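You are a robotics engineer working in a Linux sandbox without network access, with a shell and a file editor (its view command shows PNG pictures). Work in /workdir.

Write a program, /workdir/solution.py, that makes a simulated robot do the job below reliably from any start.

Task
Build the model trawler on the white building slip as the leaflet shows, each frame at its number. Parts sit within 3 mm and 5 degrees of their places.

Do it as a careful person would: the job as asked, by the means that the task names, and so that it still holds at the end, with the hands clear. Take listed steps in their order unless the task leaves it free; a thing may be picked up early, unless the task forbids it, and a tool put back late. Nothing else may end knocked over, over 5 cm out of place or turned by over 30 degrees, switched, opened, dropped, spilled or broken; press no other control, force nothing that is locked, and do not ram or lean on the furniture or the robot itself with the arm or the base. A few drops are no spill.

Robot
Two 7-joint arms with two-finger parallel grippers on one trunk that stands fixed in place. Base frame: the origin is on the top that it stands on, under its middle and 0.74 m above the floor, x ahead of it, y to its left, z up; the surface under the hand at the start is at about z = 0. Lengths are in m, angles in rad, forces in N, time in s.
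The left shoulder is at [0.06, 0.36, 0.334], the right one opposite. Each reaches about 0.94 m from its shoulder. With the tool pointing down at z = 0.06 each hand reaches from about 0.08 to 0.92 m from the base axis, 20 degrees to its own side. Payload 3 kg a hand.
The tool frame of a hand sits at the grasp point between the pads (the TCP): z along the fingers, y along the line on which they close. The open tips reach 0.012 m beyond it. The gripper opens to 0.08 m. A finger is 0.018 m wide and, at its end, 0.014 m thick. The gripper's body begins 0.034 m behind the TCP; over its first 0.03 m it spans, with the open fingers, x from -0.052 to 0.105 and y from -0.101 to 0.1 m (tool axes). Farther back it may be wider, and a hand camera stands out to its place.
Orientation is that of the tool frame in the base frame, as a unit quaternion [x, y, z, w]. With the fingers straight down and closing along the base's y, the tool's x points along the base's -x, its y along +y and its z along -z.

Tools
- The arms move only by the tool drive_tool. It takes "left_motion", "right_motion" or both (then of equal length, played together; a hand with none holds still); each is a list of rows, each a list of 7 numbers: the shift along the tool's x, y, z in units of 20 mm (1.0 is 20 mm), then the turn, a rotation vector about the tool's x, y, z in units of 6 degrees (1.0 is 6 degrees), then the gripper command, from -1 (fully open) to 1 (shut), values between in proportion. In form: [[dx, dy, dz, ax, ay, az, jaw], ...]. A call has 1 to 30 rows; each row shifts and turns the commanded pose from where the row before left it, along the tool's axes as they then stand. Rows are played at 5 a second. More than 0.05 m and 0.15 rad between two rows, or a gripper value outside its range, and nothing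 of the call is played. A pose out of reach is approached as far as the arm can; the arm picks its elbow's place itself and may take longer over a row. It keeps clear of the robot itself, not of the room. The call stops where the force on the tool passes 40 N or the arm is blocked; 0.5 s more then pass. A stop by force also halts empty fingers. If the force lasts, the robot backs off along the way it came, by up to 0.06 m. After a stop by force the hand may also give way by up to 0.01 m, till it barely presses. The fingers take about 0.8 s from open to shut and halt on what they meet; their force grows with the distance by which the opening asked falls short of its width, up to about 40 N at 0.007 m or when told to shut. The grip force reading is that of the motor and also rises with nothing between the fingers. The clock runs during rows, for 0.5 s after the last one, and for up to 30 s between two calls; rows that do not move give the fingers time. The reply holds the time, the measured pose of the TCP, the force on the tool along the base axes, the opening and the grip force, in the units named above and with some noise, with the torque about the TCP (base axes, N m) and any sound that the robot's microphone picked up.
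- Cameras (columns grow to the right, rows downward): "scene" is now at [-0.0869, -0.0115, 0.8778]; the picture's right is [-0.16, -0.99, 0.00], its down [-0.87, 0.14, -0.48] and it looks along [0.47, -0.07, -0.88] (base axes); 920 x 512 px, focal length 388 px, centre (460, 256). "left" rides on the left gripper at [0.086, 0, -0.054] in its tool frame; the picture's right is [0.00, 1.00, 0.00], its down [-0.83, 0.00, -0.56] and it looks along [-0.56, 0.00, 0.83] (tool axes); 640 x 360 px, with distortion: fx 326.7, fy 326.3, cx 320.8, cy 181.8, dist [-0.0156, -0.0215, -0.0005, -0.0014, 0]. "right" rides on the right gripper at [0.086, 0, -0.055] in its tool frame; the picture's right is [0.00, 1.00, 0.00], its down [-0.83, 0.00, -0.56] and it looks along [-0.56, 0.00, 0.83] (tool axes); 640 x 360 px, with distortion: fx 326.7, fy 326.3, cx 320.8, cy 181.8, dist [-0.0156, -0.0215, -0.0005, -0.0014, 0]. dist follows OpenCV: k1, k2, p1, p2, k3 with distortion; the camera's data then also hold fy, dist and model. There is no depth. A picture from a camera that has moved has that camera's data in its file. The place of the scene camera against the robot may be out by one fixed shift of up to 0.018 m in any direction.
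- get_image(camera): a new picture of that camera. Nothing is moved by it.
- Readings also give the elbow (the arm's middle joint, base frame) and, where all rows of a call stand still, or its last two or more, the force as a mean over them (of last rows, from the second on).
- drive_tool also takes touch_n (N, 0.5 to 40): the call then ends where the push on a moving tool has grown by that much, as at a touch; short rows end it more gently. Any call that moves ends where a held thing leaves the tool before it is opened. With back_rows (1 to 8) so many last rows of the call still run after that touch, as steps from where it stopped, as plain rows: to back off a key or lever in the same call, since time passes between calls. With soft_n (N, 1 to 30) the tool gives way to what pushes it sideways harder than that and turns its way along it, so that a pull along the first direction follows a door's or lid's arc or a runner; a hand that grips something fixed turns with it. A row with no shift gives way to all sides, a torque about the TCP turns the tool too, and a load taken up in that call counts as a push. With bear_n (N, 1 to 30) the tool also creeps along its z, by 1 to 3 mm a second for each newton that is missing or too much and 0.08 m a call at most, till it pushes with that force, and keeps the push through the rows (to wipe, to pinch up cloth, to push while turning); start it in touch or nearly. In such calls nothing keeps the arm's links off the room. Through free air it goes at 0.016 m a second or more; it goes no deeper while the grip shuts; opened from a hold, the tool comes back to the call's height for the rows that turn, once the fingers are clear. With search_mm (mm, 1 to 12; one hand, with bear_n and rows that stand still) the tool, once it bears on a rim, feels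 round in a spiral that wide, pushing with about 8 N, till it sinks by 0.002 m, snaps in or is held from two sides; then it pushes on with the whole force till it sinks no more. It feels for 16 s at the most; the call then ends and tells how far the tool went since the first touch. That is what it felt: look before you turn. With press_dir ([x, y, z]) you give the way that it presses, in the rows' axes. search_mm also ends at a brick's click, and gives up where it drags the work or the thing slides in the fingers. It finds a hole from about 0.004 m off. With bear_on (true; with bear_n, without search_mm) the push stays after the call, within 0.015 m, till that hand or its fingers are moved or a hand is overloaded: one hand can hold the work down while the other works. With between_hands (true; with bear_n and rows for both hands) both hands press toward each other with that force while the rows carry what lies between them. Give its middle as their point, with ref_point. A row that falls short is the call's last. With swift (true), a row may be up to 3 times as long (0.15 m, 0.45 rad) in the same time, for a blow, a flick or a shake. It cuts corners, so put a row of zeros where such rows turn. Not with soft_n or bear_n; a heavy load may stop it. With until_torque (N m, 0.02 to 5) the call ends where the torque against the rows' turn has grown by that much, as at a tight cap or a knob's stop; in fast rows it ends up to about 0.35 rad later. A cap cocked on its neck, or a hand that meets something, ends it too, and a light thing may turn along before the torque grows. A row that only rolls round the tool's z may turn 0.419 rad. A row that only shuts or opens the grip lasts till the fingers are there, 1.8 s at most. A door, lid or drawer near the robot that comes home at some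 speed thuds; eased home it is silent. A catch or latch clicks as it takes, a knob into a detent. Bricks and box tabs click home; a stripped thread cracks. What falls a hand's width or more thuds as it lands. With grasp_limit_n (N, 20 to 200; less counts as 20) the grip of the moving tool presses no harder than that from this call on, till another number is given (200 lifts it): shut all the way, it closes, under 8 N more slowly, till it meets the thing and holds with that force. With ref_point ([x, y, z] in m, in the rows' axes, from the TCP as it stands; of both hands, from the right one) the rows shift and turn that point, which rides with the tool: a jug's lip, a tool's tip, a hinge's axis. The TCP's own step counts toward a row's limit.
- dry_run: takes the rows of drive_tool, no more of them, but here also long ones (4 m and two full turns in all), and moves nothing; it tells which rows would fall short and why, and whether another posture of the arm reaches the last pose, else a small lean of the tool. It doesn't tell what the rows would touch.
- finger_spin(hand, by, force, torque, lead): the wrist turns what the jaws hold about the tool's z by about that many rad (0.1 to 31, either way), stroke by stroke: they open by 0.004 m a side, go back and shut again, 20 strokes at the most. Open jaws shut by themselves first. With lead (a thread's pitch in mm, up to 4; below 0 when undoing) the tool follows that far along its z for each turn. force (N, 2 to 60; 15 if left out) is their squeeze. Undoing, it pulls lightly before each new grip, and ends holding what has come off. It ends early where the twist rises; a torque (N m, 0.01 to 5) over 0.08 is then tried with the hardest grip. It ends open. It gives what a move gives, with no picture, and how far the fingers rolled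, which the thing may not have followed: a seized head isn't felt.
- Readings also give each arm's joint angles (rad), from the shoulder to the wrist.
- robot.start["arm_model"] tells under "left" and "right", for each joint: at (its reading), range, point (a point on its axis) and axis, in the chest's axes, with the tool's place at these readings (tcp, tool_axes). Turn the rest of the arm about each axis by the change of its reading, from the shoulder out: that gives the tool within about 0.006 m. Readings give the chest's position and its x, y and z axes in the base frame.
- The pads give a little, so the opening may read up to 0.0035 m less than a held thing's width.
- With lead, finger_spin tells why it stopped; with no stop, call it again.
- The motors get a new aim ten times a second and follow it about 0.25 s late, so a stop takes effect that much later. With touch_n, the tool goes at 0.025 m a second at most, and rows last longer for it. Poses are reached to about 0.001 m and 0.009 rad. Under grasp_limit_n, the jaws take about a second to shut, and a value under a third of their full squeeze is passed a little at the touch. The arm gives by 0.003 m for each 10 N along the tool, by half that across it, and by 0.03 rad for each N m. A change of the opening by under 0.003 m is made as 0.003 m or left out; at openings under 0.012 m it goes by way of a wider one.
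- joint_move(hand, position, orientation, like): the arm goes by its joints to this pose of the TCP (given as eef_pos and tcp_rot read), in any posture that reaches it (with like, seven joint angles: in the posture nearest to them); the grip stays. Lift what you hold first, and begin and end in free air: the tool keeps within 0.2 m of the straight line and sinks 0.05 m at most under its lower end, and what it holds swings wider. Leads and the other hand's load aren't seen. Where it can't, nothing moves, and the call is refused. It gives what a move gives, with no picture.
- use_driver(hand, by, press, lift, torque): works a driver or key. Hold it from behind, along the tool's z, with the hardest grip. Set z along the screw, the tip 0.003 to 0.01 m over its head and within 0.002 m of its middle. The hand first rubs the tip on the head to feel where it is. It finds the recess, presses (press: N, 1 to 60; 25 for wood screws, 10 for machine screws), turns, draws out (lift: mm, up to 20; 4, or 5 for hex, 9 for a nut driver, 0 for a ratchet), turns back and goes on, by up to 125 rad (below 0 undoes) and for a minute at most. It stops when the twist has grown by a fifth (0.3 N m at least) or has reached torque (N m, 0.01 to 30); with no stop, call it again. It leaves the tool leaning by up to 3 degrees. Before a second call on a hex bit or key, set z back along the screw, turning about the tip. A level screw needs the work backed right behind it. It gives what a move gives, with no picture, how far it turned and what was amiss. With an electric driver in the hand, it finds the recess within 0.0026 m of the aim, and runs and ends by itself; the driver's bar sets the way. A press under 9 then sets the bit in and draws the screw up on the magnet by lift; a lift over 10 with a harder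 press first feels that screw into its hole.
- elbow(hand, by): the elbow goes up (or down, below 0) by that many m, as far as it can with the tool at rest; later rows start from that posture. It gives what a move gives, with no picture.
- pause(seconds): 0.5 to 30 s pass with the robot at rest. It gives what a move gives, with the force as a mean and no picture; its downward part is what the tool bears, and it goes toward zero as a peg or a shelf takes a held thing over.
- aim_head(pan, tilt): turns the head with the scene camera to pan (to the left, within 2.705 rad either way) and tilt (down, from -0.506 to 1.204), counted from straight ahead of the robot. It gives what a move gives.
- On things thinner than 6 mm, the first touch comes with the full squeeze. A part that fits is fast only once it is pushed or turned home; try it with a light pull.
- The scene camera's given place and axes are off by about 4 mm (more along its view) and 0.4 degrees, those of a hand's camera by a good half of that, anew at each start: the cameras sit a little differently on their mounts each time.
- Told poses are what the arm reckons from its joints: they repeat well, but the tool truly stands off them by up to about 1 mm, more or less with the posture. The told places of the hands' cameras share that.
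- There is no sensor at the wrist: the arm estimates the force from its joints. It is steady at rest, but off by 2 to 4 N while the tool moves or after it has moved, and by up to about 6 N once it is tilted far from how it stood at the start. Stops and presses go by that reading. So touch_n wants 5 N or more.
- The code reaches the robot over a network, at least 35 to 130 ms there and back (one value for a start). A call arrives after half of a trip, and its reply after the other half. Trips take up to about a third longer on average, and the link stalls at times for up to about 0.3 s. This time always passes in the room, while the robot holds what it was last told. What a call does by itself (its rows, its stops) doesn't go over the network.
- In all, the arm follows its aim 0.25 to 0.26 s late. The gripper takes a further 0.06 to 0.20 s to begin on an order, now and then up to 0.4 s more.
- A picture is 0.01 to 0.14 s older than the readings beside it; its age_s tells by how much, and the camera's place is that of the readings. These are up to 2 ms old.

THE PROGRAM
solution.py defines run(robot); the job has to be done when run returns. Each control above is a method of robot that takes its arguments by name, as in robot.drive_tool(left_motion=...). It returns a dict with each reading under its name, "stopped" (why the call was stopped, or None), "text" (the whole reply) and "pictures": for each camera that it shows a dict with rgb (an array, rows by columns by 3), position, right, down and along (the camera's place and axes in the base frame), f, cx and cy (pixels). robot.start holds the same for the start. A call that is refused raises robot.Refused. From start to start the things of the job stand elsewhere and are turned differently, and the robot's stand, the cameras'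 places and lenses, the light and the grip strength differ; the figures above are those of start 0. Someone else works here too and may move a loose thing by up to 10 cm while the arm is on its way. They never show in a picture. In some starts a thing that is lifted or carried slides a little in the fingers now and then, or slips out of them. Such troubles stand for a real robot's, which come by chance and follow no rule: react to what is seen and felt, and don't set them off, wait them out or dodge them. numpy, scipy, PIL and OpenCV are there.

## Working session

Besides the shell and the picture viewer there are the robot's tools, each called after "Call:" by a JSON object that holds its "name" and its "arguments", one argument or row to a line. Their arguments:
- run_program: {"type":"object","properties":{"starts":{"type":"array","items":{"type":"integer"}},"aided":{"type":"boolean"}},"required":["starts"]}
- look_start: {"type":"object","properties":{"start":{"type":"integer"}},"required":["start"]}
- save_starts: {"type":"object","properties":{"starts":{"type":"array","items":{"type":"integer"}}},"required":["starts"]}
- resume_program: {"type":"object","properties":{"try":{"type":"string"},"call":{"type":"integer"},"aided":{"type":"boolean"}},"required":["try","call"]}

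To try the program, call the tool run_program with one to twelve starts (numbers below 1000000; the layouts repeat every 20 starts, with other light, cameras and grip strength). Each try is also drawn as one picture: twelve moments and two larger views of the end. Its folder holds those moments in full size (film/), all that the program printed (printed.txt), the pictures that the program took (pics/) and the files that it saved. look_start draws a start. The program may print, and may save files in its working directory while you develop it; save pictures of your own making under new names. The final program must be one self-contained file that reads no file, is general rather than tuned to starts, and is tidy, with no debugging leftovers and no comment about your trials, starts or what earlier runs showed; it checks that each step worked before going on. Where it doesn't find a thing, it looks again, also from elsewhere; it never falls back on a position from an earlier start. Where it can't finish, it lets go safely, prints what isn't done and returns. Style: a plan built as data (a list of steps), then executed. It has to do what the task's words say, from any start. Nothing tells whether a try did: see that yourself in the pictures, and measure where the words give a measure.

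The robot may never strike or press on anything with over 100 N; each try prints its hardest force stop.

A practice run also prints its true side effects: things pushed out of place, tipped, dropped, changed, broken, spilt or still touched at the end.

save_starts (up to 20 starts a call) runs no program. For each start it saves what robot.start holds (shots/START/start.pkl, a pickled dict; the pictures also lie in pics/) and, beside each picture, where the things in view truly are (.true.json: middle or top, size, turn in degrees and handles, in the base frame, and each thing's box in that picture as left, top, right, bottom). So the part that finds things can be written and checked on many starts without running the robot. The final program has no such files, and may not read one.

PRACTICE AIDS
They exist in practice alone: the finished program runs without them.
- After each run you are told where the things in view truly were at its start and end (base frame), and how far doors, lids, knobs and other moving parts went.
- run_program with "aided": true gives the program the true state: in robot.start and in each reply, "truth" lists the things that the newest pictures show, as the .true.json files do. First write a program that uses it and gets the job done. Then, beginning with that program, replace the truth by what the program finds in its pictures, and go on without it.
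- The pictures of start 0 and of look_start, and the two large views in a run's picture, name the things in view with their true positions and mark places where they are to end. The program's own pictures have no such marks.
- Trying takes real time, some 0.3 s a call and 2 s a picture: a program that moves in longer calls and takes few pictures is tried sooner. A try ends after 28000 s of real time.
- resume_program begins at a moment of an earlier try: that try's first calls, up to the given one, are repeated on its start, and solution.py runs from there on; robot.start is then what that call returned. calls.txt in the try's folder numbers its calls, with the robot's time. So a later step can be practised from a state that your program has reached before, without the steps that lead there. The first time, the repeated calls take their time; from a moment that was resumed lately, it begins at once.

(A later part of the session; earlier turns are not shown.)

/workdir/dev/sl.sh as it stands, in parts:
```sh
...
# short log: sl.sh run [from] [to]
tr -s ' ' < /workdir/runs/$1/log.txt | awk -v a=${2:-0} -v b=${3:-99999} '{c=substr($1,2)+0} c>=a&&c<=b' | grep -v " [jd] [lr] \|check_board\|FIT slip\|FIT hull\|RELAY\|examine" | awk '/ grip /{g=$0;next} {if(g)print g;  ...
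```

Call:
{"name": "run_program", "arguments": {
  "starts": [414,500,501,502,503,505,507,509,511,513,515,518],
  "aided": true
}}

```text
start 414: the program ran to its end; ended at 828 s after 501 calls; force stops 0; side effects: none; picture: runs/039_start414/film.png
truly, at the start (base frame, m): plywood keel middle [0.269, 0.033, 0.044], turned -90.0 degrees; hull frame middle [0.357, 0.31, 0.042], turned 0.0 degrees; hull frame middle [0.297, -0.23, 0.038], turned 0.0 degrees; hull frame middle [0.477, 0.31, 0.036], turned 0.0 degrees; hull frame middle [0.417, -0.23, 0.036], turned 0.0 degrees; hull frame middle [0.297, 0.31, 0.036], turned 0.0 degrees; hull frame middle [0.357, -0.23, 0.036], turned 0.0 degrees; hull frame middle [0.417, 0.31, 0.037], turned 0.0 degrees; brown stringer middle [0.217, 0.175, 0.02], turned -90.0 degrees; brown stringer middle [0.217, -0.095, 0.02], turned -90.0 degrees; aft deck middle [0.475, 0.14, 0.031], turned -90.0 degrees; fore deck middle [0.475, -0.059, 0.02], turned -90.0 degrees; trawler wheelhouse middle [0.556, -0.238, 0.025], turned 54.0 degrees; trawler mast middle [0.487, -0.275, 0.055], turned -90.0 degrees; leaflet middle [0.645, 0.048, 0.133], turned -91.0 degrees; building slip middle [0.357, 0.05, 0.023], turned -90.0 degrees
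truly, at the end (base frame, m): plywood keel middle [0.357, 0.033, 0.06], turned -90.0 degrees; hull frame middle [0.357, 0.12, 0.064], turned 90.0 degrees; hull frame middle [0.357, 0.08, 0.062], turned -90.0 degrees; hull frame middle [0.357, 0.041, 0.062], turned 90.0 degrees; aft deck middle [0.357, 0.117, 0.107], turned -90.0 degrees; fore deck middle [0.357, -0.044, 0.096], turned -90.0 degrees; trawler wheelhouse middle [0.358, 0.099, 0.123], turned -90.0 degrees; trawler mast middle [0.358, -0.063, 0.134], turned -131.0 degrees
The trawler is built.

start 500: the program ran to its end; ended at 723 s after 435 calls; force stops 0; side effects: none; picture: runs/039_start500/film.png
truly, at the start (base frame, m): plywood keel middle [0.269, -0.017, 0.044], turned -90.0 degrees; hull frame middle [0.357, 0.26, 0.042], turned 0.0 degrees; hull frame middle [0.297, -0.28, 0.038], turned 0.0 degrees; hull frame middle [0.477, 0.26, 0.036], turned 0.0 degrees; hull frame middle [0.417, -0.28, 0.036], turned 0.0 degrees; hull frame middle [0.297, 0.26, 0.036], turned 0.0 degrees; hull frame middle [0.357, -0.28, 0.036], turned 0.0 degrees; hull frame middle [0.417, 0.26, 0.037], turned 0.0 degrees; brown stringer middle [0.217, 0.125, 0.02], turned -90.0 degrees; brown stringer middle [0.217, -0.145, 0.02], turned -90.0 degrees; aft deck middle [0.475, 0.09, 0.031], turned -90.0 degrees; fore deck middle [0.475, -0.109, 0.02], turned -90.0 degrees; trawler wheelhouse middle [0.555, -0.274, 0.025], turned 135.0 degrees; trawler mast middle [0.487, -0.325, 0.055], turned -90.0 degrees; leaflet middle [0.644, -0.002, 0.133], turned -89.0 degrees; building slip middle [0.357, 0.0, 0.023], turned -90.0 degrees
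truly, at the end (base frame, m): plywood keel middle [0.357, -0.017, 0.06], turned -90.0 degrees; hull frame middle [0.357, 0.11, 0.068], turned -90.0 degrees; hull frame middle [0.357, 0.07, 0.064], turned 90.0 degrees; hull frame middle [0.357, 0.03, 0.062], turned -90.0 degrees; hull frame middle [0.357, -0.01, 0.062], turned -90.0 degrees; hull frame middle [0.357, -0.05, 0.062], turned -90.0 degrees; hull frame middle [0.357, -0.09, 0.062], turned 90.0 degrees; hull frame middle [0.357, -0.13, 0.063], turned 90.0 degrees; brown stringer middle [0.379, 0.01, 0.081], turned -90.0 degrees; aft deck middle [0.357, 0.067, 0.107], turned -90.0 degrees; fore deck middle [0.358, -0.094, 0.096], turned -90.0 degrees; trawler wheelhouse middle [0.358, 0.05, 0.123], turned -90.0 degrees; trawler mast middle [0.358, -0.113, 0.134], turned -139.0 degrees
seat the mast: the mast does not sit in its place
The trawler is built.

start 501: the program ran to its end; ended at 712 s after 431 calls; force stops 0; side effects: none; picture: runs/039_start501/film.png
truly, at the start (base frame, m): plywood keel middle [0.269, -0.018, 0.044], turned -90.0 degrees; hull frame middle [0.357, 0.26, 0.042], turned 0.0 degrees; hull frame middle [0.297, -0.28, 0.038], turned 0.0 degrees; hull frame middle [0.477, 0.26, 0.036], turned 0.0 degrees; hull frame middle [0.417, -0.28, 0.036], turned 0.0 degrees; hull frame middle [0.297, 0.26, 0.036], turned 0.0 degrees; hull frame middle [0.357, -0.28, 0.036], turned 0.0 degrees; hull frame middle [0.417, 0.26, 0.037], turned 0.0 degrees; brown stringer middle [0.217, 0.125, 0.02], turned -90.0 degrees; brown stringer middle [0.217, -0.145, 0.02], turned -90.0 degrees; aft deck middle [0.475, 0.09, 0.031], turned -90.0 degrees; fore deck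 middle [0.475, -0.109, 0.02], turned -90.0 degrees; trawler wheelhouse middle [0.502, -0.277, 0.029], turned -130.0 degrees; trawler mast middle [0.487, -0.325, 0.055], turned -90.0 degrees; leaflet middle [0.642, -0.01, 0.133], turned -90.0 degrees; building slip middle [0.357, 0.0, 0.023], turned -90.0 degrees
truly, at the end (base frame, m): plywood keel middle [0.356, -0.018, 0.06], turned -90.0 degrees; hull frame middle [0.356, 0.109, 0.068], turned -89.0 degrees; hull frame middle [0.356, 0.07, 0.064], turned 90.0 degrees; hull frame middle [0.356, 0.03, 0.062], turned 90.0 degrees; hull frame middle [0.356, -0.01, 0.062], turned -90.0 degrees; hull frame middle [0.356, -0.051, 0.062], turned -90.0 degrees; hull frame middle [0.356, -0.09, 0.062], turned -90.0 degrees; hull frame middle [0.357, -0.13, 0.063], turned -90.0 degrees; aft deck middle [0.356, 0.067, 0.107], turned -90.0 degrees; fore deck middle [0.356, -0.095, 0.096], turned -90.0 degrees; trawler wheelhouse middle [0.356, 0.049, 0.123], turned -90.0 degrees; trawler mast middle [0.356, -0.114, 0.134], turned -166.0 degrees
The trawler is built.

start 502: the program ran to its end; ended at 714 s after 452 calls; force stops 0; side effects: none; picture: runs/039_start502/film.png
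truly, at the start (base frame, m): plywood keel middle [0.269, 0.082, 0.044], turned -90.0 degrees; hull frame middle [0.357, 0.36, 0.042], turned 0.0 degrees; hull frame middle [0.297, -0.18, 0.038], turned 0.0 degrees; hull frame middle [0.477, 0.36, 0.036], turned 0.0 degrees; hull frame middle [0.417, -0.18, 0.036], turned 0.0 degrees; hull frame middle [0.297, 0.36, 0.036], turned 0.0 degrees; hull frame middle [0.357, -0.18, 0.036], turned 0.0 degrees; hull frame middle [0.417, 0.36, 0.037], turned 0.0 degrees; brown stringer middle [0.217, 0.225, 0.02], turned -90.0 degrees; brown stringer middle [0.217, -0.045, 0.02], turned -90.0 degrees; aft deck middle [0.475, 0.19, 0.031], turned -90.0 degrees; fore deck middle [0.475, -0.009, 0.02], turned -90.0 degrees; trawler wheelhouse middle [0.519, -0.308, 0.025], turned 71.0 degrees; trawler mast middle [0.487, -0.225, 0.055], turned -90.0 degrees; leaflet middle [0.642, 0.09, 0.133], turned -90.0 degrees; building slip middle [0.357, 0.1, 0.023], turned -90.0 degrees
truly, at the end (base frame, m): plywood keel middle [0.357, 0.083, 0.06], turned -90.0 degrees; hull frame middle [0.357, 0.21, 0.068], turned -90.0 degrees; hull frame middle [0.357, 0.17, 0.064], turned 91.0 degrees; hull frame middle [0.357, 0.13, 0.062], turned -89.0 degrees; hull frame middle [0.357, 0.09, 0.062], turned 91.0 degrees; hull frame middle [0.357, 0.05, 0.062], turned 91.0 degrees; hull frame middle [0.357, 0.01, 0.062], turned 91.0 degrees; hull frame middle [0.357, -0.03, 0.063], turned -90.0 degrees; aft deck middle [0.357, 0.167, 0.107], turned -90.0 degrees; fore deck middle [0.357, 0.006, 0.096], turned -90.0 degrees; trawler wheelhouse middle [0.357, 0.149, 0.123], turned -90.0 degrees; trawler mast middle [0.358, -0.013, 0.134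], turned -33.0 degrees
seat the mast: the mast does not sit in its place
The trawler is built.

start 503: the program ran to its end; ended at 800 s after 501 calls; force stops 0; side effects: none; picture: runs/039_start503/film.png
truly, at the start (base frame, m): plywood keel middle [0.269, 0.082, 0.044], turned -90.0 degrees; hull frame middle [0.357, 0.36, 0.042], turned 0.0 degrees; hull frame middle [0.297, -0.18, 0.038], turned 0.0 degrees; hull frame middle [0.477, 0.36, 0.036], turned 0.0 degrees; hull frame middle [0.417, -0.18, 0.036], turned 0.0 degrees; hull frame middle [0.297, 0.36, 0.036], turned 0.0 degrees; hull frame middle [0.357, -0.18, 0.036], turned 0.0 degrees; hull frame middle [0.417, 0.36, 0.037], turned 0.0 degrees; brown stringer middle [0.217, 0.225, 0.02], turned -90.0 degrees; brown stringer middle [0.217, -0.045, 0.02], turned -90.0 degrees; aft deck middle [0.475, 0.19, 0.031], turned -90.0 degrees; fore deck middle [0.475, -0.009, 0.02], turned -90.0 degrees; trawler wheelhouse middle [0.401, -0.327, 0.02], turned 95.0 degrees; trawler mast middle [0.487, -0.225, 0.055], turned -90.0 degrees; leaflet middle [0.644, 0.105, 0.133], turned -90.0 degrees
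truly, at the end (base frame, m): plywood keel middle [0.357, 0.082, 0.06], turned -90.0 degrees; hull frame middle [0.357, 0.21, 0.068], turned -90.0 degrees; hull frame middle [0.357, 0.17, 0.064], turned 90.0 degrees; hull frame middle [0.357, 0.13, 0.062], turned -90.0 degrees; hull frame middle [0.357, 0.09, 0.062], turned 90.0 degrees; hull frame middle [0.357, 0.05, 0.062], turned 90.0 degrees; hull frame middle [0.357, 0.01, 0.062], turned 90.0 degrees; hull frame middle [0.357, -0.03, 0.063], turned 90.0 degrees; aft deck middle [0.357, 0.166, 0.107], turned -90.0 degrees; fore deck middle [0.357, 0.005, 0.096], turned -90.0 degrees; trawler wheelhouse middle [0.357, 0.149, 0.123], turned -90.0 degrees; trawler mast middle [0.357, -0.014, 0.134], turned -3.0 degrees
seat the mast: the mast does not sit in its place
The trawler is built.

start 505: the program ran to its end; ended at 680 s after 408 calls; force stops 0; side effects: none; picture: runs/039_start505/film.png
truly, at the start (base frame, m): plywood keel middle [0.269, 0.083, 0.044], turned -90.0 degrees; hull frame middle [0.357, 0.36, 0.042], turned 0.0 degrees; hull frame middle [0.297, -0.18, 0.038], turned 0.0 degrees; hull frame middle [0.477, 0.36, 0.036], turned 0.0 degrees; hull frame middle [0.417, -0.18, 0.036], turned 0.0 degrees; hull frame middle [0.297, 0.36, 0.036], turned 0.0 degrees; hull frame middle [0.357, -0.18, 0.036], turned 0.0 degrees; hull frame middle [0.417, 0.36, 0.037], turned 0.0 degrees; brown stringer middle [0.217, 0.225, 0.02], turned -90.0 degrees; brown stringer middle [0.217, -0.045, 0.02], turned -90.0 degrees; aft deck middle [0.475, 0.19, 0.031], turned -90.0 degrees; fore deck middle [0.475, -0.009, 0.02], turned -90.0 degrees; trawler wheelhouse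 middle [0.371, -0.287, 0.029], turned 54.0 degrees; trawler mast middle [0.487, -0.225, 0.055], turned -90.0 degrees; leaflet middle [0.644, 0.02, 0.133], turned -90.0 degrees; building slip middle [0.357, 0.1, 0.023], turned -90.0 degrees
truly, at the end (base frame, m): plywood keel middle [0.357, 0.082, 0.06], turned -90.0 degrees; hull frame middle [0.357, 0.21, 0.068], turned -91.0 degrees; hull frame middle [0.357, 0.17, 0.064], turned 90.0 degrees; hull frame middle [0.357, 0.13, 0.062], turned -90.0 degrees; hull frame middle [0.357, 0.09, 0.062], turned -90.0 degrees; aft deck middle [0.358, 0.167, 0.107], turned -90.0 degrees; fore deck middle [0.358, 0.005, 0.096], turned -90.0 degrees; trawler wheelhouse middle [0.358, 0.149, 0.123], turned -90.0 degrees; trawler mast middle [0.358, -0.014, 0.134], turned 30.0 degrees
The trawler is built.

start 507: the program ran to its end; ended at 705 s after 422 calls; force stops 0; side effects: none; picture: runs/039_start507/film.png
truly, at the start (base frame, m): plywood keel middle [0.269, 0.082, 0.044], turned -90.0 degrees; hull frame middle [0.357, 0.36, 0.042], turned 0.0 degrees; hull frame middle [0.297, -0.18, 0.038], turned 0.0 degrees; hull frame middle [0.477, 0.36, 0.036], turned 0.0 degrees; hull frame middle [0.417, -0.18, 0.036], turned 0.0 degrees; hull frame middle [0.297, 0.36, 0.036], turned 0.0 degrees; hull frame middle [0.357, -0.18, 0.036], turned 0.0 degrees; hull frame middle [0.417, 0.36, 0.037], turned 0.0 degrees; brown stringer middle [0.217, 0.225, 0.02], turned -90.0 degrees; brown stringer middle [0.217, -0.045, 0.02], turned -90.0 degrees; aft deck middle [0.475, 0.19, 0.031], turned -90.0 degrees; fore deck middle [0.475, -0.009, 0.02], turned -90.0 degrees; trawler wheelhouse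 middle [0.474, -0.275, 0.029], turned 158.0 degrees; trawler mast middle [0.487, -0.225, 0.055], turned -90.0 degrees; leaflet middle [0.642, 0.09, 0.133], turned -90.0 degrees; building slip middle [0.357, 0.1, 0.023], turned -90.0 degrees
truly, at the end (base frame, m): plywood keel middle [0.357, 0.082, 0.06], turned -90.0 degrees; hull frame middle [0.357, 0.21, 0.068], turned -90.0 degrees; hull frame middle [0.356, 0.17, 0.064], turned 90.0 degrees; hull frame middle [0.356, 0.13, 0.062], turned -89.0 degrees; hull frame middle [0.356, 0.09, 0.062], turned -89.0 degrees; hull frame middle [0.356, 0.05, 0.062], turned 90.0 degrees; aft deck middle [0.357, 0.166, 0.107], turned -90.0 degrees; fore deck middle [0.356, 0.006, 0.096], turned -90.0 degrees; trawler wheelhouse middle [0.356, 0.148, 0.123], turned -90.0 degrees; trawler mast middle [0.356, -0.013, 0.134], turned -16.0 degrees
The trawler is built.

start 509: the program ran to its end; ended at 725 s after 433 calls; force stops 0; side effects: none; picture: runs/039_start509/film.png
truly, at the start (base frame, m): plywood keel middle [0.269, 0.082, 0.044], turned -90.0 degrees; hull frame middle [0.357, 0.36, 0.042], turned 0.0 degrees; hull frame middle [0.297, -0.18, 0.038], turned 0.0 degrees; hull frame middle [0.477, 0.36, 0.036], turned 0.0 degrees; hull frame middle [0.417, -0.18, 0.036], turned 0.0 degrees; hull frame middle [0.297, 0.36, 0.036], turned 0.0 degrees; hull frame middle [0.357, -0.18, 0.036], turned 0.0 degrees; hull frame middle [0.417, 0.36, 0.037], turned 0.0 degrees; brown stringer middle [0.217, 0.225, 0.02], turned -90.0 degrees; brown stringer middle [0.217, -0.045, 0.02], turned -90.0 degrees; aft deck middle [0.475, 0.19, 0.031], turned -90.0 degrees; fore deck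 middle [0.475, -0.009, 0.02], turned -90.0 degrees; trawler wheelhouse middle [0.366, -0.275, 0.029], turned -169.0 degrees; trawler mast middle [0.487, -0.225, 0.055], turned -90.0 degrees; leaflet middle [0.646, 0.073, 0.133], turned -90.0 degrees; building slip middle [0.357, 0.1, 0.023], turned -90.0 degrees
truly, at the end (base frame, m): plywood keel middle [0.356, 0.083, 0.06], turned -90.0 degrees; hull frame middle [0.356, 0.09, 0.062], turned -90.0 degrees; aft deck middle [0.356, 0.168, 0.107], turned -90.0 degrees; fore deck middle [0.356, 0.006, 0.096], turned -90.0 degrees; trawler wheelhouse middle [0.356, 0.15, 0.123], turned -90.0 degrees; trawler mast middle [0.356, -0.012, 0.134], turned 23.0 degrees
seat the aft deck: the aft deck slipped out of the fingers
The trawler is built.

start 511: the program ran to its end; ended at 653 s after 401 calls; force stops 0; side effects: none; picture: runs/039_start511/film.png
truly, at the start (base frame, m): plywood keel middle [0.269, 0.082, 0.044], turned -90.0 degrees; hull frame middle [0.357, 0.36, 0.042], turned 0.0 degrees; hull frame middle [0.297, -0.18, 0.038], turned 0.0 degrees; hull frame middle [0.477, 0.36, 0.036], turned 0.0 degrees; hull frame middle [0.417, -0.18, 0.036], turned 0.0 degrees; hull frame middle [0.297, 0.36, 0.036], turned 0.0 degrees; hull frame middle [0.357, -0.18, 0.036], turned 0.0 degrees; hull frame middle [0.417, 0.36, 0.037], turned 0.0 degrees; brown stringer middle [0.217, 0.225, 0.02], turned -90.0 degrees; brown stringer middle [0.217, -0.045, 0.02], turned -90.0 degrees; aft deck middle [0.475, 0.19, 0.031], turned -90.0 degrees; fore deck middle [0.475, -0.009, 0.02], turned -90.0 degrees; trawler wheelhouse middle [0.51, -0.305, 0.025], turned -107.0 degrees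; trawler mast middle [0.487, -0.225, 0.055], turned -90.0 degrees; leaflet middle [0.649, 0.097, 0.133], turned -90.0 degrees; building slip middle [0.357, 0.1, 0.023], turned -90.0 degrees
truly, at the end (base frame, m): plywood keel middle [0.357, 0.082, 0.06], turned -90.0 degrees; hull frame middle [0.356, 0.13, 0.062], turned -90.0 degrees; hull frame middle [0.356, 0.09, 0.062], turned 90.0 degrees; hull frame middle [0.356, 0.05, 0.062], turned -90.0 degrees; hull frame middle [0.356, 0.01, 0.062], turned 90.0 degrees; aft deck middle [0.356, 0.166, 0.107], turned -90.0 degrees; fore deck middle [0.356, 0.005, 0.096], turned -90.0 degrees; trawler wheelhouse middle [0.356, 0.148, 0.123], turned -91.0 degrees; trawler mast middle [0.356, -0.013, 0.134], turned 20.0 degrees
The trawler is built.

start 513: the program ran to its end; ended at 771 s after 454 calls; force stops 0; side effects: none; picture: runs/039_start513/film.png
truly, at the start (base frame, m): plywood keel middle [0.269, -0.117, 0.044], turned -90.0 degrees; hull frame middle [0.357, 0.16, 0.042], turned 0.0 degrees; hull frame middle [0.297, -0.38, 0.038], turned 0.0 degrees; hull frame middle [0.477, 0.16, 0.036], turned 0.0 degrees; hull frame middle [0.417, -0.38, 0.036], turned 0.0 degrees; hull frame middle [0.297, 0.16, 0.036], turned 0.0 degrees; hull frame middle [0.357, -0.38, 0.036], turned 0.0 degrees; hull frame middle [0.417, 0.16, 0.037], turned 0.0 degrees; brown stringer middle [0.217, -0.245, 0.02], turned -90.0 degrees; aft deck middle [0.475, -0.01, 0.031], turned -90.0 degrees; fore deck middle [0.475, -0.209, 0.02], turned -90.0 degrees; trawler wheelhouse middle [0.477, -0.505, 0.025], turned 148.0 degrees; trawler mast middle [0.487, -0.425, 0.055], turned -90.0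 degrees; leaflet middle [0.644, -0.068, 0.133], turned -89.0 degrees; building slip middle [0.357, -0.1, 0.023], turned -90.0 degrees; trawler kit board middle [0.357, -0.11, 0.025], turned -90.0 degrees
truly, at the end (base frame, m): plywood keel middle [0.356, -0.117, 0.06], turned -90.0 degrees; hull frame middle [0.356, 0.01, 0.068], turned 90.0 degrees; hull frame middle [0.356, -0.03, 0.064], turned -90.0 degrees; hull frame middle [0.356, -0.07, 0.062], turned 90.0 degrees; hull frame middle [0.356, -0.11, 0.062], turned -90.0 degrees; hull frame middle [0.356, -0.15, 0.062], turned -90.0 degrees; hull frame middle [0.356, -0.19, 0.062], turned 90.0 degrees; hull frame middle [0.356, -0.23, 0.063], turned -90.0 degrees; aft deck middle [0.356, -0.033, 0.107], turned -90.0 degrees; fore deck middle [0.356, -0.195, 0.096], turned -90.0 degrees; trawler wheelhouse middle [0.355, -0.051, 0.123], turned -91.0 degrees; trawler mast middle [0.356, -0.214, 0.134], turned 13.0 degrees; leaflet middle [0.636, 0.35, 0.913], turned -90.0 degrees; leaflet middle [0.636, -0.526, 0.913], turned -90.0 degrees
The trawler is built.

start 515: the program ran to its end; ended at 706 s after 434 calls; force stops 0; side effects: none; picture: runs/039_start515/film.png
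truly, at the start (base frame, m): plywood keel middle [0.269, -0.067, 0.044], turned -90.0 degrees; hull frame middle [0.357, 0.21, 0.042], turned 0.0 degrees; hull frame middle [0.297, -0.33, 0.038], turned 0.0 degrees; hull frame middle [0.477, 0.21, 0.036], turned 0.0 degrees; hull frame middle [0.417, -0.33, 0.036], turned 0.0 degrees; hull frame middle [0.297, 0.21, 0.036], turned 0.0 degrees; hull frame middle [0.357, -0.33, 0.036], turned 0.0 degrees; hull frame middle [0.417, 0.21, 0.037], turned 0.0 degrees; brown stringer middle [0.217, 0.075, 0.02], turned -90.0 degrees; brown stringer middle [0.217, -0.195, 0.02], turned -90.0 degrees; aft deck middle [0.475, 0.04, 0.031], turned -90.0 degrees; fore deck middle [0.475, -0.159, 0.02], turned -90.0 degrees; trawler wheelhouse middle [0.339, -0.421, 0.029], turned -76.0 degrees; trawler mast middle [0.487, -0.375, 0.055], turned -90.0 degrees; leaflet middle [0.642, -0.06, 0.133], turned -90.0 degrees; building slip middle [0.357, -0.05, 0.023], turned -90.0 degrees
truly, at the end (base frame, m): plywood keel middle [0.357, -0.067, 0.06], turned -90.0 degrees; hull frame middle [0.357, 0.06, 0.068], turned -90.0 degrees; hull frame middle [0.357, 0.02, 0.064], turned -90.0 degrees; hull frame middle [0.357, -0.02, 0.062], turned 90.0 degrees; hull frame middle [0.357, -0.06, 0.062], turned -90.0 degrees; hull frame middle [0.357, -0.1, 0.062], turned 90.0 degrees; hull frame middle [0.357, -0.18, 0.063], turned 90.0 degrees; brown stringer middle [0.336, -0.042, 0.081], turned -90.0 degrees; brown stringer middle [0.378, -0.04, 0.081], turned -90.0 degrees; aft deck middle [0.358, 0.017, 0.107], turned -90.0 degrees; fore deck middle [0.357, -0.144, 0.096], turned -90.0 degrees; trawler wheelhouse middle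 [0.358, -0.001, 0.123], turned -90.0 degrees; trawler mast middle [0.357, -0.163, 0.134], turned -161.0 degrees
The trawler is built.

start 518: the program ran to its end; ended at 815 s after 482 calls; force stops 0; side effects: none; picture: runs/039_start518/film.png
truly, at the start (base frame, m): plywood keel middle [0.269, -0.017, 0.044], turned -90.0 degrees; hull frame middle [0.357, 0.26, 0.042], turned 0.0 degrees; hull frame middle [0.297, -0.28, 0.038], turned 0.0 degrees; hull frame middle [0.477, 0.26, 0.036], turned 0.0 degrees; hull frame middle [0.417, -0.28, 0.036], turned 0.0 degrees; hull frame middle [0.297, 0.26, 0.036], turned 0.0 degrees; hull frame middle [0.357, -0.28, 0.036], turned 0.0 degrees; hull frame middle [0.417, 0.26, 0.037], turned 0.0 degrees; brown stringer middle [0.217, 0.125, 0.02], turned -90.0 degrees; brown stringer middle [0.217, -0.145, 0.02], turned -90.0 degrees; aft deck middle [0.475, 0.09, 0.031], turned -90.0 degrees; fore deck middle [0.475, -0.109, 0.02], turned -90.0 degrees; trawler wheelhouse middle [0.536, -0.257, 0.029], turned 93.0 degrees; trawler mast middle [0.487, -0.325, 0.055], turned -90.0 degrees; leaflet middle [0.642, -0.01, 0.133], turned -90.0 degrees; building slip middle [0.357, 0.0, 0.023], turned -90.0 degrees
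truly, at the end (base frame, m): plywood keel middle [0.357, -0.017, 0.06], turned -90.0 degrees; hull frame middle [0.356, 0.11, 0.068], turned 90.0 degrees; hull frame middle [0.357, 0.07, 0.064], turned 90.0 degrees; hull frame middle [0.357, 0.03, 0.062], turned -90.0 degrees; hull frame middle [0.357, -0.01, 0.062], turned -90.0 degrees; hull frame middle [0.357, -0.05, 0.062], turned 90.0 degrees; hull frame middle [0.357, -0.09, 0.062], turned 90.0 degrees; hull frame middle [0.357, -0.13, 0.063], turned 90.0 degrees; aft deck middle [0.357, 0.067, 0.107], turned -90.0 degrees; fore deck middle [0.356, -0.094, 0.096], turned -90.0 degrees; trawler wheelhouse middle [0.356, 0.049, 0.123], turned -90.0 degrees; trawler mast middle [0.357, -0.113, 0.134], turned -131.0 degrees
seat the wheelhouse: the wheelhouse slipped out of the fingers
The trawler is built.
```

```bash
cd /workdir/dev && python3 lg.py 039 | cut -c1-330; for r in ../runs/039*; do grep -A5 "CHECK" $r/log.txt | grep -E "CHECK|LOAD|SITS" | tr -s ' ' | awk '/CHECK/{printf "%s %s ",$4,$5} /LOAD/{printf "[%s %s %s off %s] ",$5,$6,$9,$11} /SITS/{print $4}'; done | sort | awk '$NF=="False"{print} {n[$1" "$NF]++} END{for(k in n)print k,n[k]}'
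```

```text
== 039_start414
#75 frame 2: L SUSP20(0.22>0.57 [0.4 -0.1 -11.9] 0.68deg) >>inspect_load MEAST22(0.15>0.74 [1.0 0.2 -15.7] -5.52deg) T24 S. 
#243 port stringer: R T4 SUSP44(0.74>0.80 [-0.1 -0.2 -6.1] 4.99deg) 
#275 starboard stringer: L SUSP50(0.69>0.80 [-0.0 -0.3 -8.6] 6.84deg) 
#305 aft deck: L T5 T5 T5 T6 T6 T6 T5 INSERT=no >>inspect_load hull?58(0.41, 0.83) MEAST58(0.32>0.60 [0.3 0.7 -1.0] -2.87deg) T5 
#387 wheelhouse: R SUSP69(0.39>0.56 [-0.5 -1.3 -0.9] -4.9deg) >>inspect_load !!#410/69 the left hand has no clear way hull?71(0.47, 0.89) hull?71(0.37, 0.73) >>SHIFTboard[1.4,4.7]0.2 MEAST71(0.41>0.52 [-0.1 -1.7 -1.0] -4.41deg) T1 
#426 mast: >>SHIFTboard[-0.4,-5.3]0.0 >>right_hull R 
#499 clear_hands: t=828
== 039_start500
#357 mast: R SUSP63(0.50>0.58 [0.1 -0.4 2.8] 1.18deg) UNSEATED64(0.74, 0.94, '[2.4 -0.1 0.2 -0.1 4.7 0.1]') UNSEATED66(0.76, 0.96, '[2.2 0.4 -0.1 -0.1 4.9 -0.1]') !!#387/66 the mast does not sit in its place 
#387 mast: >>right_hull 
#433 clear_hands: t=722
== 039_start501
#136 frame 4: R hull?29(0.34, 0.78) 
#160 frame 5: R T24 S. hull?32(0.43, 0.9) 
#236 port stringer: R hull?42(0.4, 0.9) UNSEATED42(0.49, 0.94, '[3.5 0.0 -0.3 0.7 -1.1 0.1]') 
#396 inspect_boat: >>right_hull 
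#429 clear_hands: t=712
== 039_start502
#254 starboard stringer: R hull?46(0.47, 0.91) 
#332 wheelhouse: R SUSP58(0.33>0.35 [-0.8 -0.5 0.6] 0.27deg) >>inspect_load MEAST60(0.33>0.49 [-1.0 -0.9 -0.0] 2.81deg) 
#369 mast: R UNSEATED69(0.62, 0.93, '[1.8 -0.1 0.2 -0.0 2.8 0.0]') UNSEATED71(0.67, 0.96, '[2.3 0.2 -0.5 0.7 2.5 -0.1]') !!#403/71 the mast does not sit in its place 
#403 mast: >>right_hull 
#449 clear_hands: t=714
== 039_start503
#271 starboard stringer: R SUSP47(0.78>0.87 [-0.2 0.2 -8.8] 7.85deg) 
#350 wheelhouse: R SUSP60(0.36>0.37 [-0.0 0.7 -1.6] 6.09deg) >>inspect_load MEAST62(0.48>0.52 [-0.2 -0.5 0.1] 2.25deg) SUSP64(0.34>0.33 [-0.2 -1.3 0.6] -2.46deg) 
#391 mast: R T-0 UNSEATED71(0.65, 0.94, '[2.7 0.6 -0.0 -0.9 4.7 0.0]') UNSEATED73(0.7, 0.95, '[2.3 0.6 -0.3 -0.7 5.2 -0.1]') !!#426/73 the mast does not sit in its place 
#426 mast: >>right_hull R 
#497 clear_hands: t=800
== 039_start505
#276 aft deck: R hull?50(0.0, 0.0) >>inspect_load MEAST52(0.66>0.69 [-0.1 -0.2 -0.1] -0.09deg) hull?53(0.0, 0.0) 
#405 clear_hands: t=680
== 039_start507
#238 port stringer: L hull?40(0.42, 0.93) UNSEATED40(0.62, 0.92, '[3.8 -0.0 -0.3 0.1 0.8 -0.1]') 
#267 starboard stringer: R SUSP45(0.71>0.82 [-0.6 -1.3 -1.9] 1.68deg) 
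#348 wheelhouse: R SUSP58(0.42>0.57 [-0.2 1.2 0.7] -3.96deg) >>inspect_load !!#366/58 the left hand has no clear way !!#366/58 the left hand has no clear way !!#366/58 the left hand has no clear way MEAST60(0.46>0.65 [0.2 1.4 0.5] -2.5deg) T1 
#420 clear_hands: t=705
== 039_start509
#220 port stringer: L hull?38(0.42, 0.96) hull?40(0.44, 0.94) 
#278 aft deck: L !!#298/49 the aft deck slipped out of the fingers 
#298 aft deck: hull?51(0.43, 0.86) L SUSP55(0.30>0.36 [-1.1 0.7 0.0] 4.77deg) >>inspect_load MEAST57(0.32>0.59 [0.7 0.6 -1.0] 3.25deg) T0 
#369 wheelhouse: L T6 T-0 
#430 clear_hands: t=725
== 039_start511
#225 port stringer: R T4 SUSP39(0.73>0.84 [0.4 -0.1 -5.6] 4.6deg) hull?40(0.47, 0.93) hull?42(0.47, 0.89) 
#398 clear_hands: t=653
== 039_start513
#101 frame 3: L SUSP23(0.35>0.78 [1.7 0.3 -12.0] -7.04deg) >>inspect_load MEAST25(0.26>0.72 [0.2 0.2 -14.3] -4.05deg) T50 S. T43 S. T19 S. INSERT=no >>inspect_load MEAST29(0.26>0.74 [-7.7 0.6 9.8] 25.39deg) T25 S. 
#297 starboard stringer: L T4 T4 
#355 fore deck: L hull?63(0.47, 0.86) 
#378 wheelhouse: R SUSP67(0.50>0.60 [-0.2 0.4 -3.5] 2.72deg) >>inspect_load MEAST69(0.42>0.57 [-0.1 0.6 -3.5] 2.7deg) T1 
#452 clear_hands: t=771
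== 039_start515
#197 frame 7: L SUSP35(0.35>0.69 [-0.6 -0.1 -5.0] 2.32deg) >>inspect_load MEAST37(0.41>0.73 [1.8 0.3 -10.0] -3.26deg) T45 S. 
#265 starboard stringer: R hull?49(0.43, 0.89) 
#295 aft deck: R T6 T6 T6 T6 T4 T4 T3 INSERT=no >>inspect_load hull?58(0.46, 0.6) hull?58(0.44, 0.6) hull?58(0.49, 0.44) MEAST58(0.33>0.60 [-2.2 -0.9 1.2] 4.58deg) T1 
#432 clear_hands: t=706
== 039_start518
#226 port stringer: R SUSP39(0.70>0.78 [0.1 0.1 -9.6] 8.13deg) 
#257 starboard stringer: L SUSP44(0.86>0.92 [-0.1 0.4 -3.7] 2.78deg) >>inspect_load MEAST46(0.84>0.87 [-0.1 -0.3 -0.7] -0.26deg) 
#349 wheelhouse: R !!#368/62 the wheelhouse slipped out of the fingers 
#368 wheelhouse: R SUSP68(0.41>0.50 [0.2 1.1 -4.3] 2.04deg) >>inspect_load MEAST70(0.36>0.55 [-0.0 0.6 -4.0] 2.39deg) T0 
#413 mast: >>right_hull R 
#480 clear_hands: t=815
mast  [s0.52 m0.94 0.50 off 0.5] [s0.59 m0.94 0.58 off 3.1] False
port stringer [s0.71 m0.98 0.70 off 0.4] [s0.79 m0.99 0.78 off 24.9] False
port stringer [s0.73 m0.98 0.73 off 0.4] [s0.85 m0.98 0.84 off 14.3] False
port stringer [s0.75 m0.97 0.74 off 0.3] [s0.82 m0.98 0.80 off 15.5] False
starboard stringer [s0.70 m0.96 0.69 off 0.6] [s0.81 m0.99 0.80 off 21.2] False
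starboard stringer [s0.73 m0.97 0.71 off 0.6] [s0.83 m0.97 0.82 off 5.4] False
starboard stringer [s0.79 m0.97 0.78 off 0.6] [s0.88 m0.98 0.87 off 23.6] False
wheelhouse  [s0.51 m0.44 0.34 off 0.9] [s0.49 m0.44 0.33 off 2.5] False
mast False 1
wheelhouse True 11
starboard False 3
mast True 12
wheelhouse False 1
port True 9
fore True 12
aft True 12
port False 3
starboard True 9
```

```bash
cd /workdir/dev && for r in ../runs/039*; do echo == $r; tr -s ' ' < $r/log.txt | sed -n '/STEP mast/,$p' | grep -E "TRUE mast|FIT mast| dT |CHECK|let_go| d [lr]" | grep -B3 -A6 -m1 "CHECK" | sed 's/TRUE keel//' | cut -c1-140 | grep -v "CHECK\|let_go"; done; grep -n "SOCKET" src/*.py
```

```text
== ../runs/039_start414
#485 t802 SNAP 84 right seat TRUE mast d[-0.6 0.7 -0.9] yaw -130.0 tilt 0  d[-0.8 0.8 0.7] yaw -90.0 tilt 0
#486 t804 dT r [357.9 -63.2 179.6] err [ 0.1 -0.4 -0.3] [ 0.3 -0. -0.3] F [-0.1 2.2 -2.6] w7.8 
#487 t806 dT r [357.8 -63.2 157.1] err [0.4 0.1 2.1] [ 0.3 -0. -0.3] F [-1.8 -0.2 1.8] w7.8 
#488 t806 SNAP 85 right _chk TRUE mast d[-0.2 0.3 -0.3] yaw -131.0 tilt 0  d[ 0.7 0.4 -0.6] yaw -90.0 tilt 0
#489 t808 d r [357. -63.1 158.9] err [0.1 0. 0.2] [0.1 0.2 0.1] F [ 0.3 0.3 -0.7] w7.8 
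#491 t811 d r [357. -63.1 193.9] err [-0.4 -0.3 0.1] [0.1 0.2 0.1] F [ 0.4 0.3 -1. ] w49.5 
#492 t811 SNAP 86 right seat TRUE mast d[0.9 0.5 0.2] yaw -131.0 tilt 0  d[-0.1 0.4 0.4] yaw -90.0 tilt 0
#492 t811 FIT mast s0.69 m0.92 n153 d [ 0.11 0.45 0.27 -0.42 -0.16 0.09] [357.6 -63.5 134. ] yaw 0.1 tilt 0.4
== ../runs/039_start500
#374 t633 SNAP 62 right seat TRUE mast d[-0.1 1. 0.5] yaw -139.0 tilt 0  d[-0.4 0.7 0.6] yaw -90.0 tilt 0
#375 t635 dT r [ 358.3 -113.5 180.2] err [-0.3 -0.1 0. ] [-0.1 -0.1 0.3] F [-1.1 0.9 0.5] w8.5 
#376 t637 dT r [ 358.1 -113.5 157.7] err [0.3 0.1 0.5] [-0.1 -0.1 0.3] F [-1.6 0.9 1.1] w8.7 
#377 t637 SNAP 63 right _chk TRUE mast d[-0.1 1. 1.3] yaw -139.0 tilt 0  d[ 0. 1. -0.4] yaw -90.0 tilt 0
#378 t639 d r [ 357. -113.4 159.5] err [-0.3 0.4 -0.3] [ 0.1 -0.2 0.3] F [-0.7 1. 0. ] w8.5 
#380 t642 d r [ 357. -113.4 194.5] err [-0.8 -0.1 0.1] [ 0.1 -0.2 0.3] F [-1.5 1. -0.6] w48.5 
#381 t642 SNAP 64 right seat TRUE mast d[10.2 0.9 0.3] yaw -139.0 tilt 8  d[ 2.3 1. -0.4] yaw -90.0 tilt 4
#381 t642 FIT mast s0.74 m0.94 n147 d [ 2.42 -0.05 0.24 -0.15 4.65 0.05] [ 366.2 -113.9 133.6] yaw 0.0 tilt 4.6
== ../runs/039_start501
#389 t646 SNAP 64 right seat TRUE mast d[ 0. -0.1 -0. ] yaw -167.0 tilt 1  d[0. 0. 0.3] yaw -90.0 tilt 0
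#390 t648 dT r [ 355.6 -114.7 179.4] err [-0.4 -0.4 -0.6] [ 0.2 -0.1 -0.3] F [ 1.5 -0.3 -1.8] w7.8 
#391 t651 dT r [ 355.8 -114.7 156.9] err [-0.1 0. 1.4] [ 0.2 -0.1 -0.3] F [ 3.5 -0.5 1.6] w7.8 ght hand): the force on the tool changed by a
#392 t651 SNAP 65 right _chk TRUE mast d[-0. -0.2 0.7] yaw -168.0 tilt 1  d[-1. 0.7 -0.3] yaw -90.0 tilt 0
#393 t652 d r [ 357.1 -114.7 158.7] err [ 0.2 0.3 -0.3] [-0.2 0.1 0.2] F [3.3 1. 0.8] w7.8 
#395 t656 d r [ 357.1 -114.7 193.7] err [ 0.2 -0.5 0.1] [-0.2 0.1 0.2] F [ 2.7 -0.7 0.1] w49.5 
#396 t656 SNAP 66 right seat TRUE mast d[-2.1 0.8 0.6] yaw -167.0 tilt 1  d[-1.3 0.7 0.7] yaw -90.0 tilt 1
#396 t656 FIT mast s0.63 m0.94 n144 d [-0.06 0.45 0.17 -0.23 0.02 -0.03] [ 355.5 -114.1 133.7] yaw -0.0 tilt 0.2
== ../runs/039_start502
#390 t621 SNAP 67 right seat TRUE mast d[-0.2 0.9 0.3] yaw -32.0 tilt 1  d[0.8 0.2 0.8] yaw -90.0 tilt 0
#391 t624 dT r [358. -14.7 179.5] err [ 0.2 -0. -0.1] [0.2 0.2 0. ] F [-0.9 -0.9 -0.8] w7.6 
#392 t626 dT r [357.8 -14.7 157. ] err [0.7 0.3 1.4] [0.2 0. 0. ] F [-1. -0.4 3.1] w7.6 
#393 t626 SNAP 68 right _chk TRUE mast d[0.3 1.4 0.6] yaw -32.0 tilt 1  d[ 0.3 1.5 -0.3] yaw -90.0 tilt 1
#394 t627 d r [356.8 -14.4 158.9] err [ 0.5 -0. -0.5] [-0.1 0. 0. ] F [-1. -0.6 -1. ] w7.6 
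#396 t630 d r [356.8 -14.4 193.9] err [-0.3 -0.2 0.2] [-0. -0.1 0. ] F [-1.5 -1. -0.2] w49.0 
#397 t630 SNAP 69 right seat TRUE mast d[8.7 1.5 0.5] yaw -31.0 tilt 6  d[1.5 1.5 0.7] yaw -90.0 tilt 3
#397 t630 FIT mast s0.62 m0.93 n131 d [ 1.76 -0.06 0.17 -0.03 2.79 0.04] [363.7 -14.3 133.3] yaw 0.0 tilt 2.8
== ../runs/039_start503
#414 t674 SNAP 69 right seat TRUE mast d[1. 1. 0.2] yaw -39.0 tilt 1  d[0.3 0.3 0.4] yaw -90.0 tilt 0
#415 t676 dT r [356.2 -15.3 179.7] err [ 0.2 0.4 -0.3] [ 0.1 0.1 -0. ] F [ 0.2 -0.5 -1.4] w7.6 
#416 t679 dT r [356.3 -15.3 157.2] err [ 0.5 -0. 1.3] [ 0.1 0.1 -0. ] F [ 1. -0.3 -1.1] w7.6 ght hand): the force on the tool changed by as 
#417 t679 SNAP 70 right _chk TRUE mast d[0.3 1. 0.9] yaw -40.0 tilt 0  d[ 0.8 0.9 -0.2] yaw -90.0 tilt 0
#418 t680 d r [356.7 -15.3 159. ] err [-0.9 0. 0.5] [ 0. -0.2 0. ] F [ 0.9 -0.1 -1.5] w7.6 
#420 t684 d r [356.7 -15.3 194. ] err [-0.6 -0.3 -0.3] [ 0. -0.2 0. ] F [-0.6 0.2 -2.8] w49.2 
#421 t684 SNAP 71 right seat TRUE mast d[8.5 2.1 0.7] yaw -41.0 tilt 7  d[2.7 0.9 0.8] yaw -90.0 tilt 3
#421 t684 FIT mast s0.65 m0.94 n147 d [ 2.69 0.56 -0.01 -0.93 4.69 0.02] [364.5 -14.5 133.3] yaw -0.0 tilt 4.8
== ../runs/039_start505
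#391 t653 SNAP 67 right seat TRUE mast d[-0.8 -0.1 1. ] yaw 30.0 tilt 1  d[-0.3 -0.1 0.7] yaw -90.0 tilt 0
#392 t656 dT r [358.1 -13.2 179.8] err [-0.1 -0.2 -0.2] [-0.1 0. 0.1] F [-1.4 -1.4 0.3] w7.8 
#393 t658 dT r [357.9 -13.2 157.3] err [0.4 0.3 1.2] [-0.1 0. 0.1] F [-0.7 -1. 0.3] w7.6 
#394 t658 SNAP 68 right _chk TRUE mast d[-0.3 -0.2 0.6] yaw 30.0 tilt 1  d[-1.2 -0.2 -0.3] yaw -90.0 tilt 0
#395 t659 d r [357.1 -12.9 159.1] err [ 0.5 -0.1 0. ] [ 0.2 -0.1 0.1] F [ 0.2 -1.6 -1.6] w7.6 
#397 t662 d r [357.1 -12.9 194.1] err [-0.1 -0.1 0.4] [ 0.2 -0.1 0.1] F [-1.2 0.1 -2. ] w49.5 
#398 t662 SNAP 69 right seat TRUE mast d[ 0.8 -0.3 0.3] yaw 30.0 tilt 0  d[-1. -0.2 0.7] yaw -90.0 tilt 0
#398 t662 FIT mast s0.78 m0.93 n149 d [ 0.21 0.51 0.49 -0.51 -0.16 0. ] [358.1 -14. 133.7] yaw 0.0 tilt 0.5
== ../runs/039_start507
#406 t678 SNAP 67 right seat TRUE mast d[0.4 0.9 0.6] yaw -16.0 tilt 0  d[1.2 0.1 0.6] yaw -90.0 tilt 0
#407 t681 dT r [355.3 -13.5 179.2] err [0.3 0.5 0.3] [ 0. 0.1 -0. ] F [1.3 2. 0.5] w7.9 
#408 t683 dT r [355.3 -13.6 156.7] err [-0. 0.6 1.4] [ 0. 0.1 -0. ] F [1.8 1.6 2.7] w7.9 
#409 t683 SNAP 68 right _chk TRUE mast d[1.1 0.7 0.5] yaw -16.0 tilt 0  d[ 1.2 -0.2 -0.3] yaw -90.0 tilt 0
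#410 t685 d r [356.1 -13. 158.5] err [-0.1 0.2 0.4] [ 0. -0.2 -0. ] F [1.2 1.2 0.3] w7.9 
#412 t688 d r [356.1 -13. 193.5] err [0.2 0.3 0.4] [ 0. -0.2 -0. ] F [ 0.5 0.7 -0.5] w48.8 
#413 t688 SNAP 69 right seat TRUE mast d[0.3 0.7 0.4] yaw -16.0 tilt 0  d[ 1. -0.2 0.7] yaw -90.0 tilt 0
#413 t688 FIT mast s0.62 m0.93 n134 d [ 0.06 0.56 -0.22 -0.63 -0.08 -0.02] [355.2 -13.1 133.5] yaw -0.0 tilt 0.6
== ../runs/039_start509
#416 t698 SNAP 72 right seat TRUE mast d[ 0.5 0.4 -0.3] yaw 23.0 tilt 1  d[-0.4 -0.5 0.5] yaw -90.0 tilt 0
#417 t700 dT r [355.1 -12.8 180. ] err [0.2 0.1 0.1] [ 0.2 0.3 -0.3] F [ 1. -0.5 0.7] w8.5 
#418 t702 dT r [355.3 -12.8 157.5] err [0.5 0.5 1. ] [ 0.2 0.3 -0.3] F [ 0.6 -1.2 1.3] w8.5 
#419 t702 SNAP 73 right _chk TRUE mast d[0.6 1. 0.3] yaw 23.0 tilt 0  d[ 0.3 0.2 -0.8] yaw -90.0 tilt 0
#420 t704 d r [356.5 -12.3 159.3] err [0.1 0.6 0. ] [ 0.2 -0.2 -0.3] F [ 0.7 -1.1 0.2] w8.5 
#422 t707 d r [356.5 -12.3 194.3] err [-0.3 0.1 0.3] [ 0.2 -0.2 -0.3] F [ 1.5 -1.2 0.6] w48.5 
#423 t707 SNAP 74 right seat TRUE mast d[ 0. 1.1 -0.1] yaw 23.0 tilt 0  d[-0. 0.2 0.2] yaw -90.0 tilt 0
#423 t707 FIT mast s0.67 m0.93 n134 d [ 0.14 1.06 0.08 0.01 -0.14 0.04] [355.6 -11.8 134.2] yaw 0.0 tilt 0.1
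== ../runs/039_start511
#384 t625 SNAP 62 right seat TRUE mast d[-0.7 0.7 -0.2] yaw 20.0 tilt 1  d[-0.3 0.7 0.8] yaw -90.0 tilt 0
#385 t628 dT r [355.7 -14. 179.6] err [-0. -0. 0.] [-0. 0.2 -0.3] F [-2.1 1.5 -0.5] w7.8 
#386 t630 dT r [356. -14. 157.1] err [0.2 0.7 1.6] [-0. 0.2 -0.3] F [-0.3 -0.3 0. ] w7.8 ght hand): the force on the tool changed by as muc
#387 t630 SNAP 63 right _chk TRUE mast d[-0.4 1.2 0.5] yaw 20.0 tilt 1  d[-0.3 0.2 -0.1] yaw -90.0 tilt 0
#388 t632 d r [357.9 -13.3 158.9] err [-0.2 -0.4 0.1] [-0.2 -0.2 0.2] F [ 0. -0.4 -0.9] w7.8 
#390 t634 d r [357.9 -13.3 193.9] err [-0.5 -1.2 0.5] [ 0.2 -0. 0.1] F [ 2.2 3. -2. ] w48.6 
#391 t634 SNAP 64 right seat TRUE mast d[-1.8 1.2 0.6] yaw 20.0 tilt 0  d[-0.8 0.2 0.9] yaw -90.0 tilt 0
#391 t634 FIT mast s0.68 m0.95 n152 d [ 0.11 0.42 0.7 -0.49 -0.05 -0.02] [356.7 -13.9 134. ] yaw -0.0 tilt 0.5
== ../runs/039_start513
#438 t744 SNAP 76 right seat TRUE mast d[-0.3 -0.5 0.3] yaw 13.0 tilt 1  d[1. 0.1 0.7] yaw -90.0 tilt 0
#439 t746 dT r [ 357.1 -213.4 180. ] err [ 0.2 -0.1 -0.4] [-0. -0.2 -0.1] F [-0.4 -0.4 3.4] w7.8 
#440 t748 dT r [ 357. -213.4 157.5] err [0.6 0.1 1. ] [-0. -0.2 -0.2] F [0.7 0.9 6.6] w7.8 
#441 t748 SNAP 77 right _chk TRUE mast d[0.5 0.1 0.7] yaw 13.0 tilt 0  d[ 0.4 0.1 -0.4] yaw -90.0 tilt 1
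#442 t750 d r [ 356.8 -213.3 159.3] err [-0.2 -0.4 -0.9] [-0. -0.1 -0.1] F [1. 0.8 3.1] w7.8 
#444 t754 d r [ 356.8 -213.3 194.3] err [-0.1 0.3 -0.3] [-0. -0.1 -0.1] F [ 0.9 0.4 -0.3] w49.0 
#445 t754 SNAP 78 right seat TRUE mast d[-0.7 -1. 0.2] yaw 13.0 tilt 0  d[-0.6 0.1 0.6] yaw -90.0 tilt 0
#445 t754 FIT mast s0.68 m0.95 n138 d [-0.01 0.37 0.36 -0.31 0.05 0.08] [ 355.8 -213.4 133.9] yaw 0.1 tilt 0.3
== ../runs/039_start515
#418 t679 SNAP 73 right seat TRUE mast d[-0.2 0.5 0.8] yaw -161.0 tilt 0  d[-0.3 -0.4 0.1] yaw -90.0 tilt 0
#419 t681 dT r [ 357.5 -162.7 179.9] err [-0.1 -0. 0.1] [-0.1 0. 0.2] F [ 2.1 -0.2 1.9] w7.8 
#420 t683 dT r [ 357.5 -162.7 157.4] err [0. 0.1 0.5] [-0.1 0. 0.2] F [ 2.2 -0.7 3.9] w7.8 
#421 t683 SNAP 74 right _chk TRUE mast d[ 0.8 -0.2 0.9] yaw -161.0 tilt 0  d[-0.1 -0.1 -0.7] yaw -90.0 tilt 0
#422 t685 d r [ 357.4 -162.6 159.2] err [ 0.2 -0.1 0. ] [-0.1 0.1 0.2] F [ 2.2 -0.6 0.8] w7.8 
#424 t688 d r [ 357.4 -162.6 194.2] err [0.4 0.3 1.1] [-0. 0.1 0.2] F [ 1.7 -1.4 -1. ] w48.8 
#425 t688 SNAP 75 right seat TRUE mast d[-0.1 -0.2 -0.1] yaw -161.0 tilt 0  d[-0.1 -0.1 0.3] yaw -90.0 tilt 0
#425 t688 FIT mast s0.72 m0.93 n140 d [ 0.12 0.36 0.11 0.17 -0.12 0.03] [ 357.2 -162.3 134.4] yaw 0.0 tilt 0.2
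== ../runs/039_start518
#466 t788 SNAP 83 right seat TRUE mast d[-0.2 0. 0.3] yaw -130.0 tilt 0  d[ 0.5 -0. 0.8] yaw -90.0 tilt 0
#467 t791 dT r [ 356.2 -112.7 179.3] err [0.2 0. 0.2] [ 0.1 0.2 -0.1] F [-1.8 3.1 2.6] w7.7 
#468 t793 dT r [ 356.4 -112.7 156.8] err [0.3 0.3 1.6] [ 0.1 0.2 -0.1] F [-2.6 1.1 5.6] w7.7 
#469 t793 SNAP 84 right _chk TRUE mast d[ 0.6 -0.3 0.4] yaw -130.0 tilt 0  d[ 0.3 -0.2 -0.2] yaw -90.0 tilt 0
#470 t795 d r [ 357.5 -112.4 158.6] err [ 0.4 0.4 -0.3] [ 0.1 -0.3 -0.1] F [-2.5 2.1 2.9] w7.7 
#472 t798 d r [ 357.5 -112.4 193.6] err [-0.2 0. 0.5] [-0.1 0.2 -0.1] F [-0.7 1.3 0.2] w48.5 
#473 t798 SNAP 85 right seat TRUE mast d[-0. -0.3 0.6] yaw -131.0 tilt 0  d[ 0. -0.2 0.8] yaw -90.0 tilt 0
#473 t798 FIT mast s0.64 m0.93 n134 d [ 0.18 0.31 0.07 -0.14 -0.05 0.06] [ 356.4 -112.5 133.5] yaw 0.1 tilt 0.1
src/10_shapes.py:182:PLUG, BRIDGE, HATCH, SOCKET = -50.8, -49.5, 65.0, 113.3
src/10_shapes.py:256:    s.box(-19, 19, -18, 18, 4, 18.5, "navy").prism(circle(SOCKET - HATCH, 0, 8), 2, 4, 20, "wood")
src/10_shapes.py:257:    return s.patch(circle(SOCKET - HATCH, 0, 5.4), 2, 20, 1, None)
src/60_parts.py:165:                + lines([(SOCKET - HATCH, 0, 16)], *diameters(16)))
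src/60_parts.py:182:    return Part(mast_shape(), name="mast", seat=pose((SOCKET, 0, SHEER + 65)), entry=16, rests=UPRIGHT + ON_SIDE,
```

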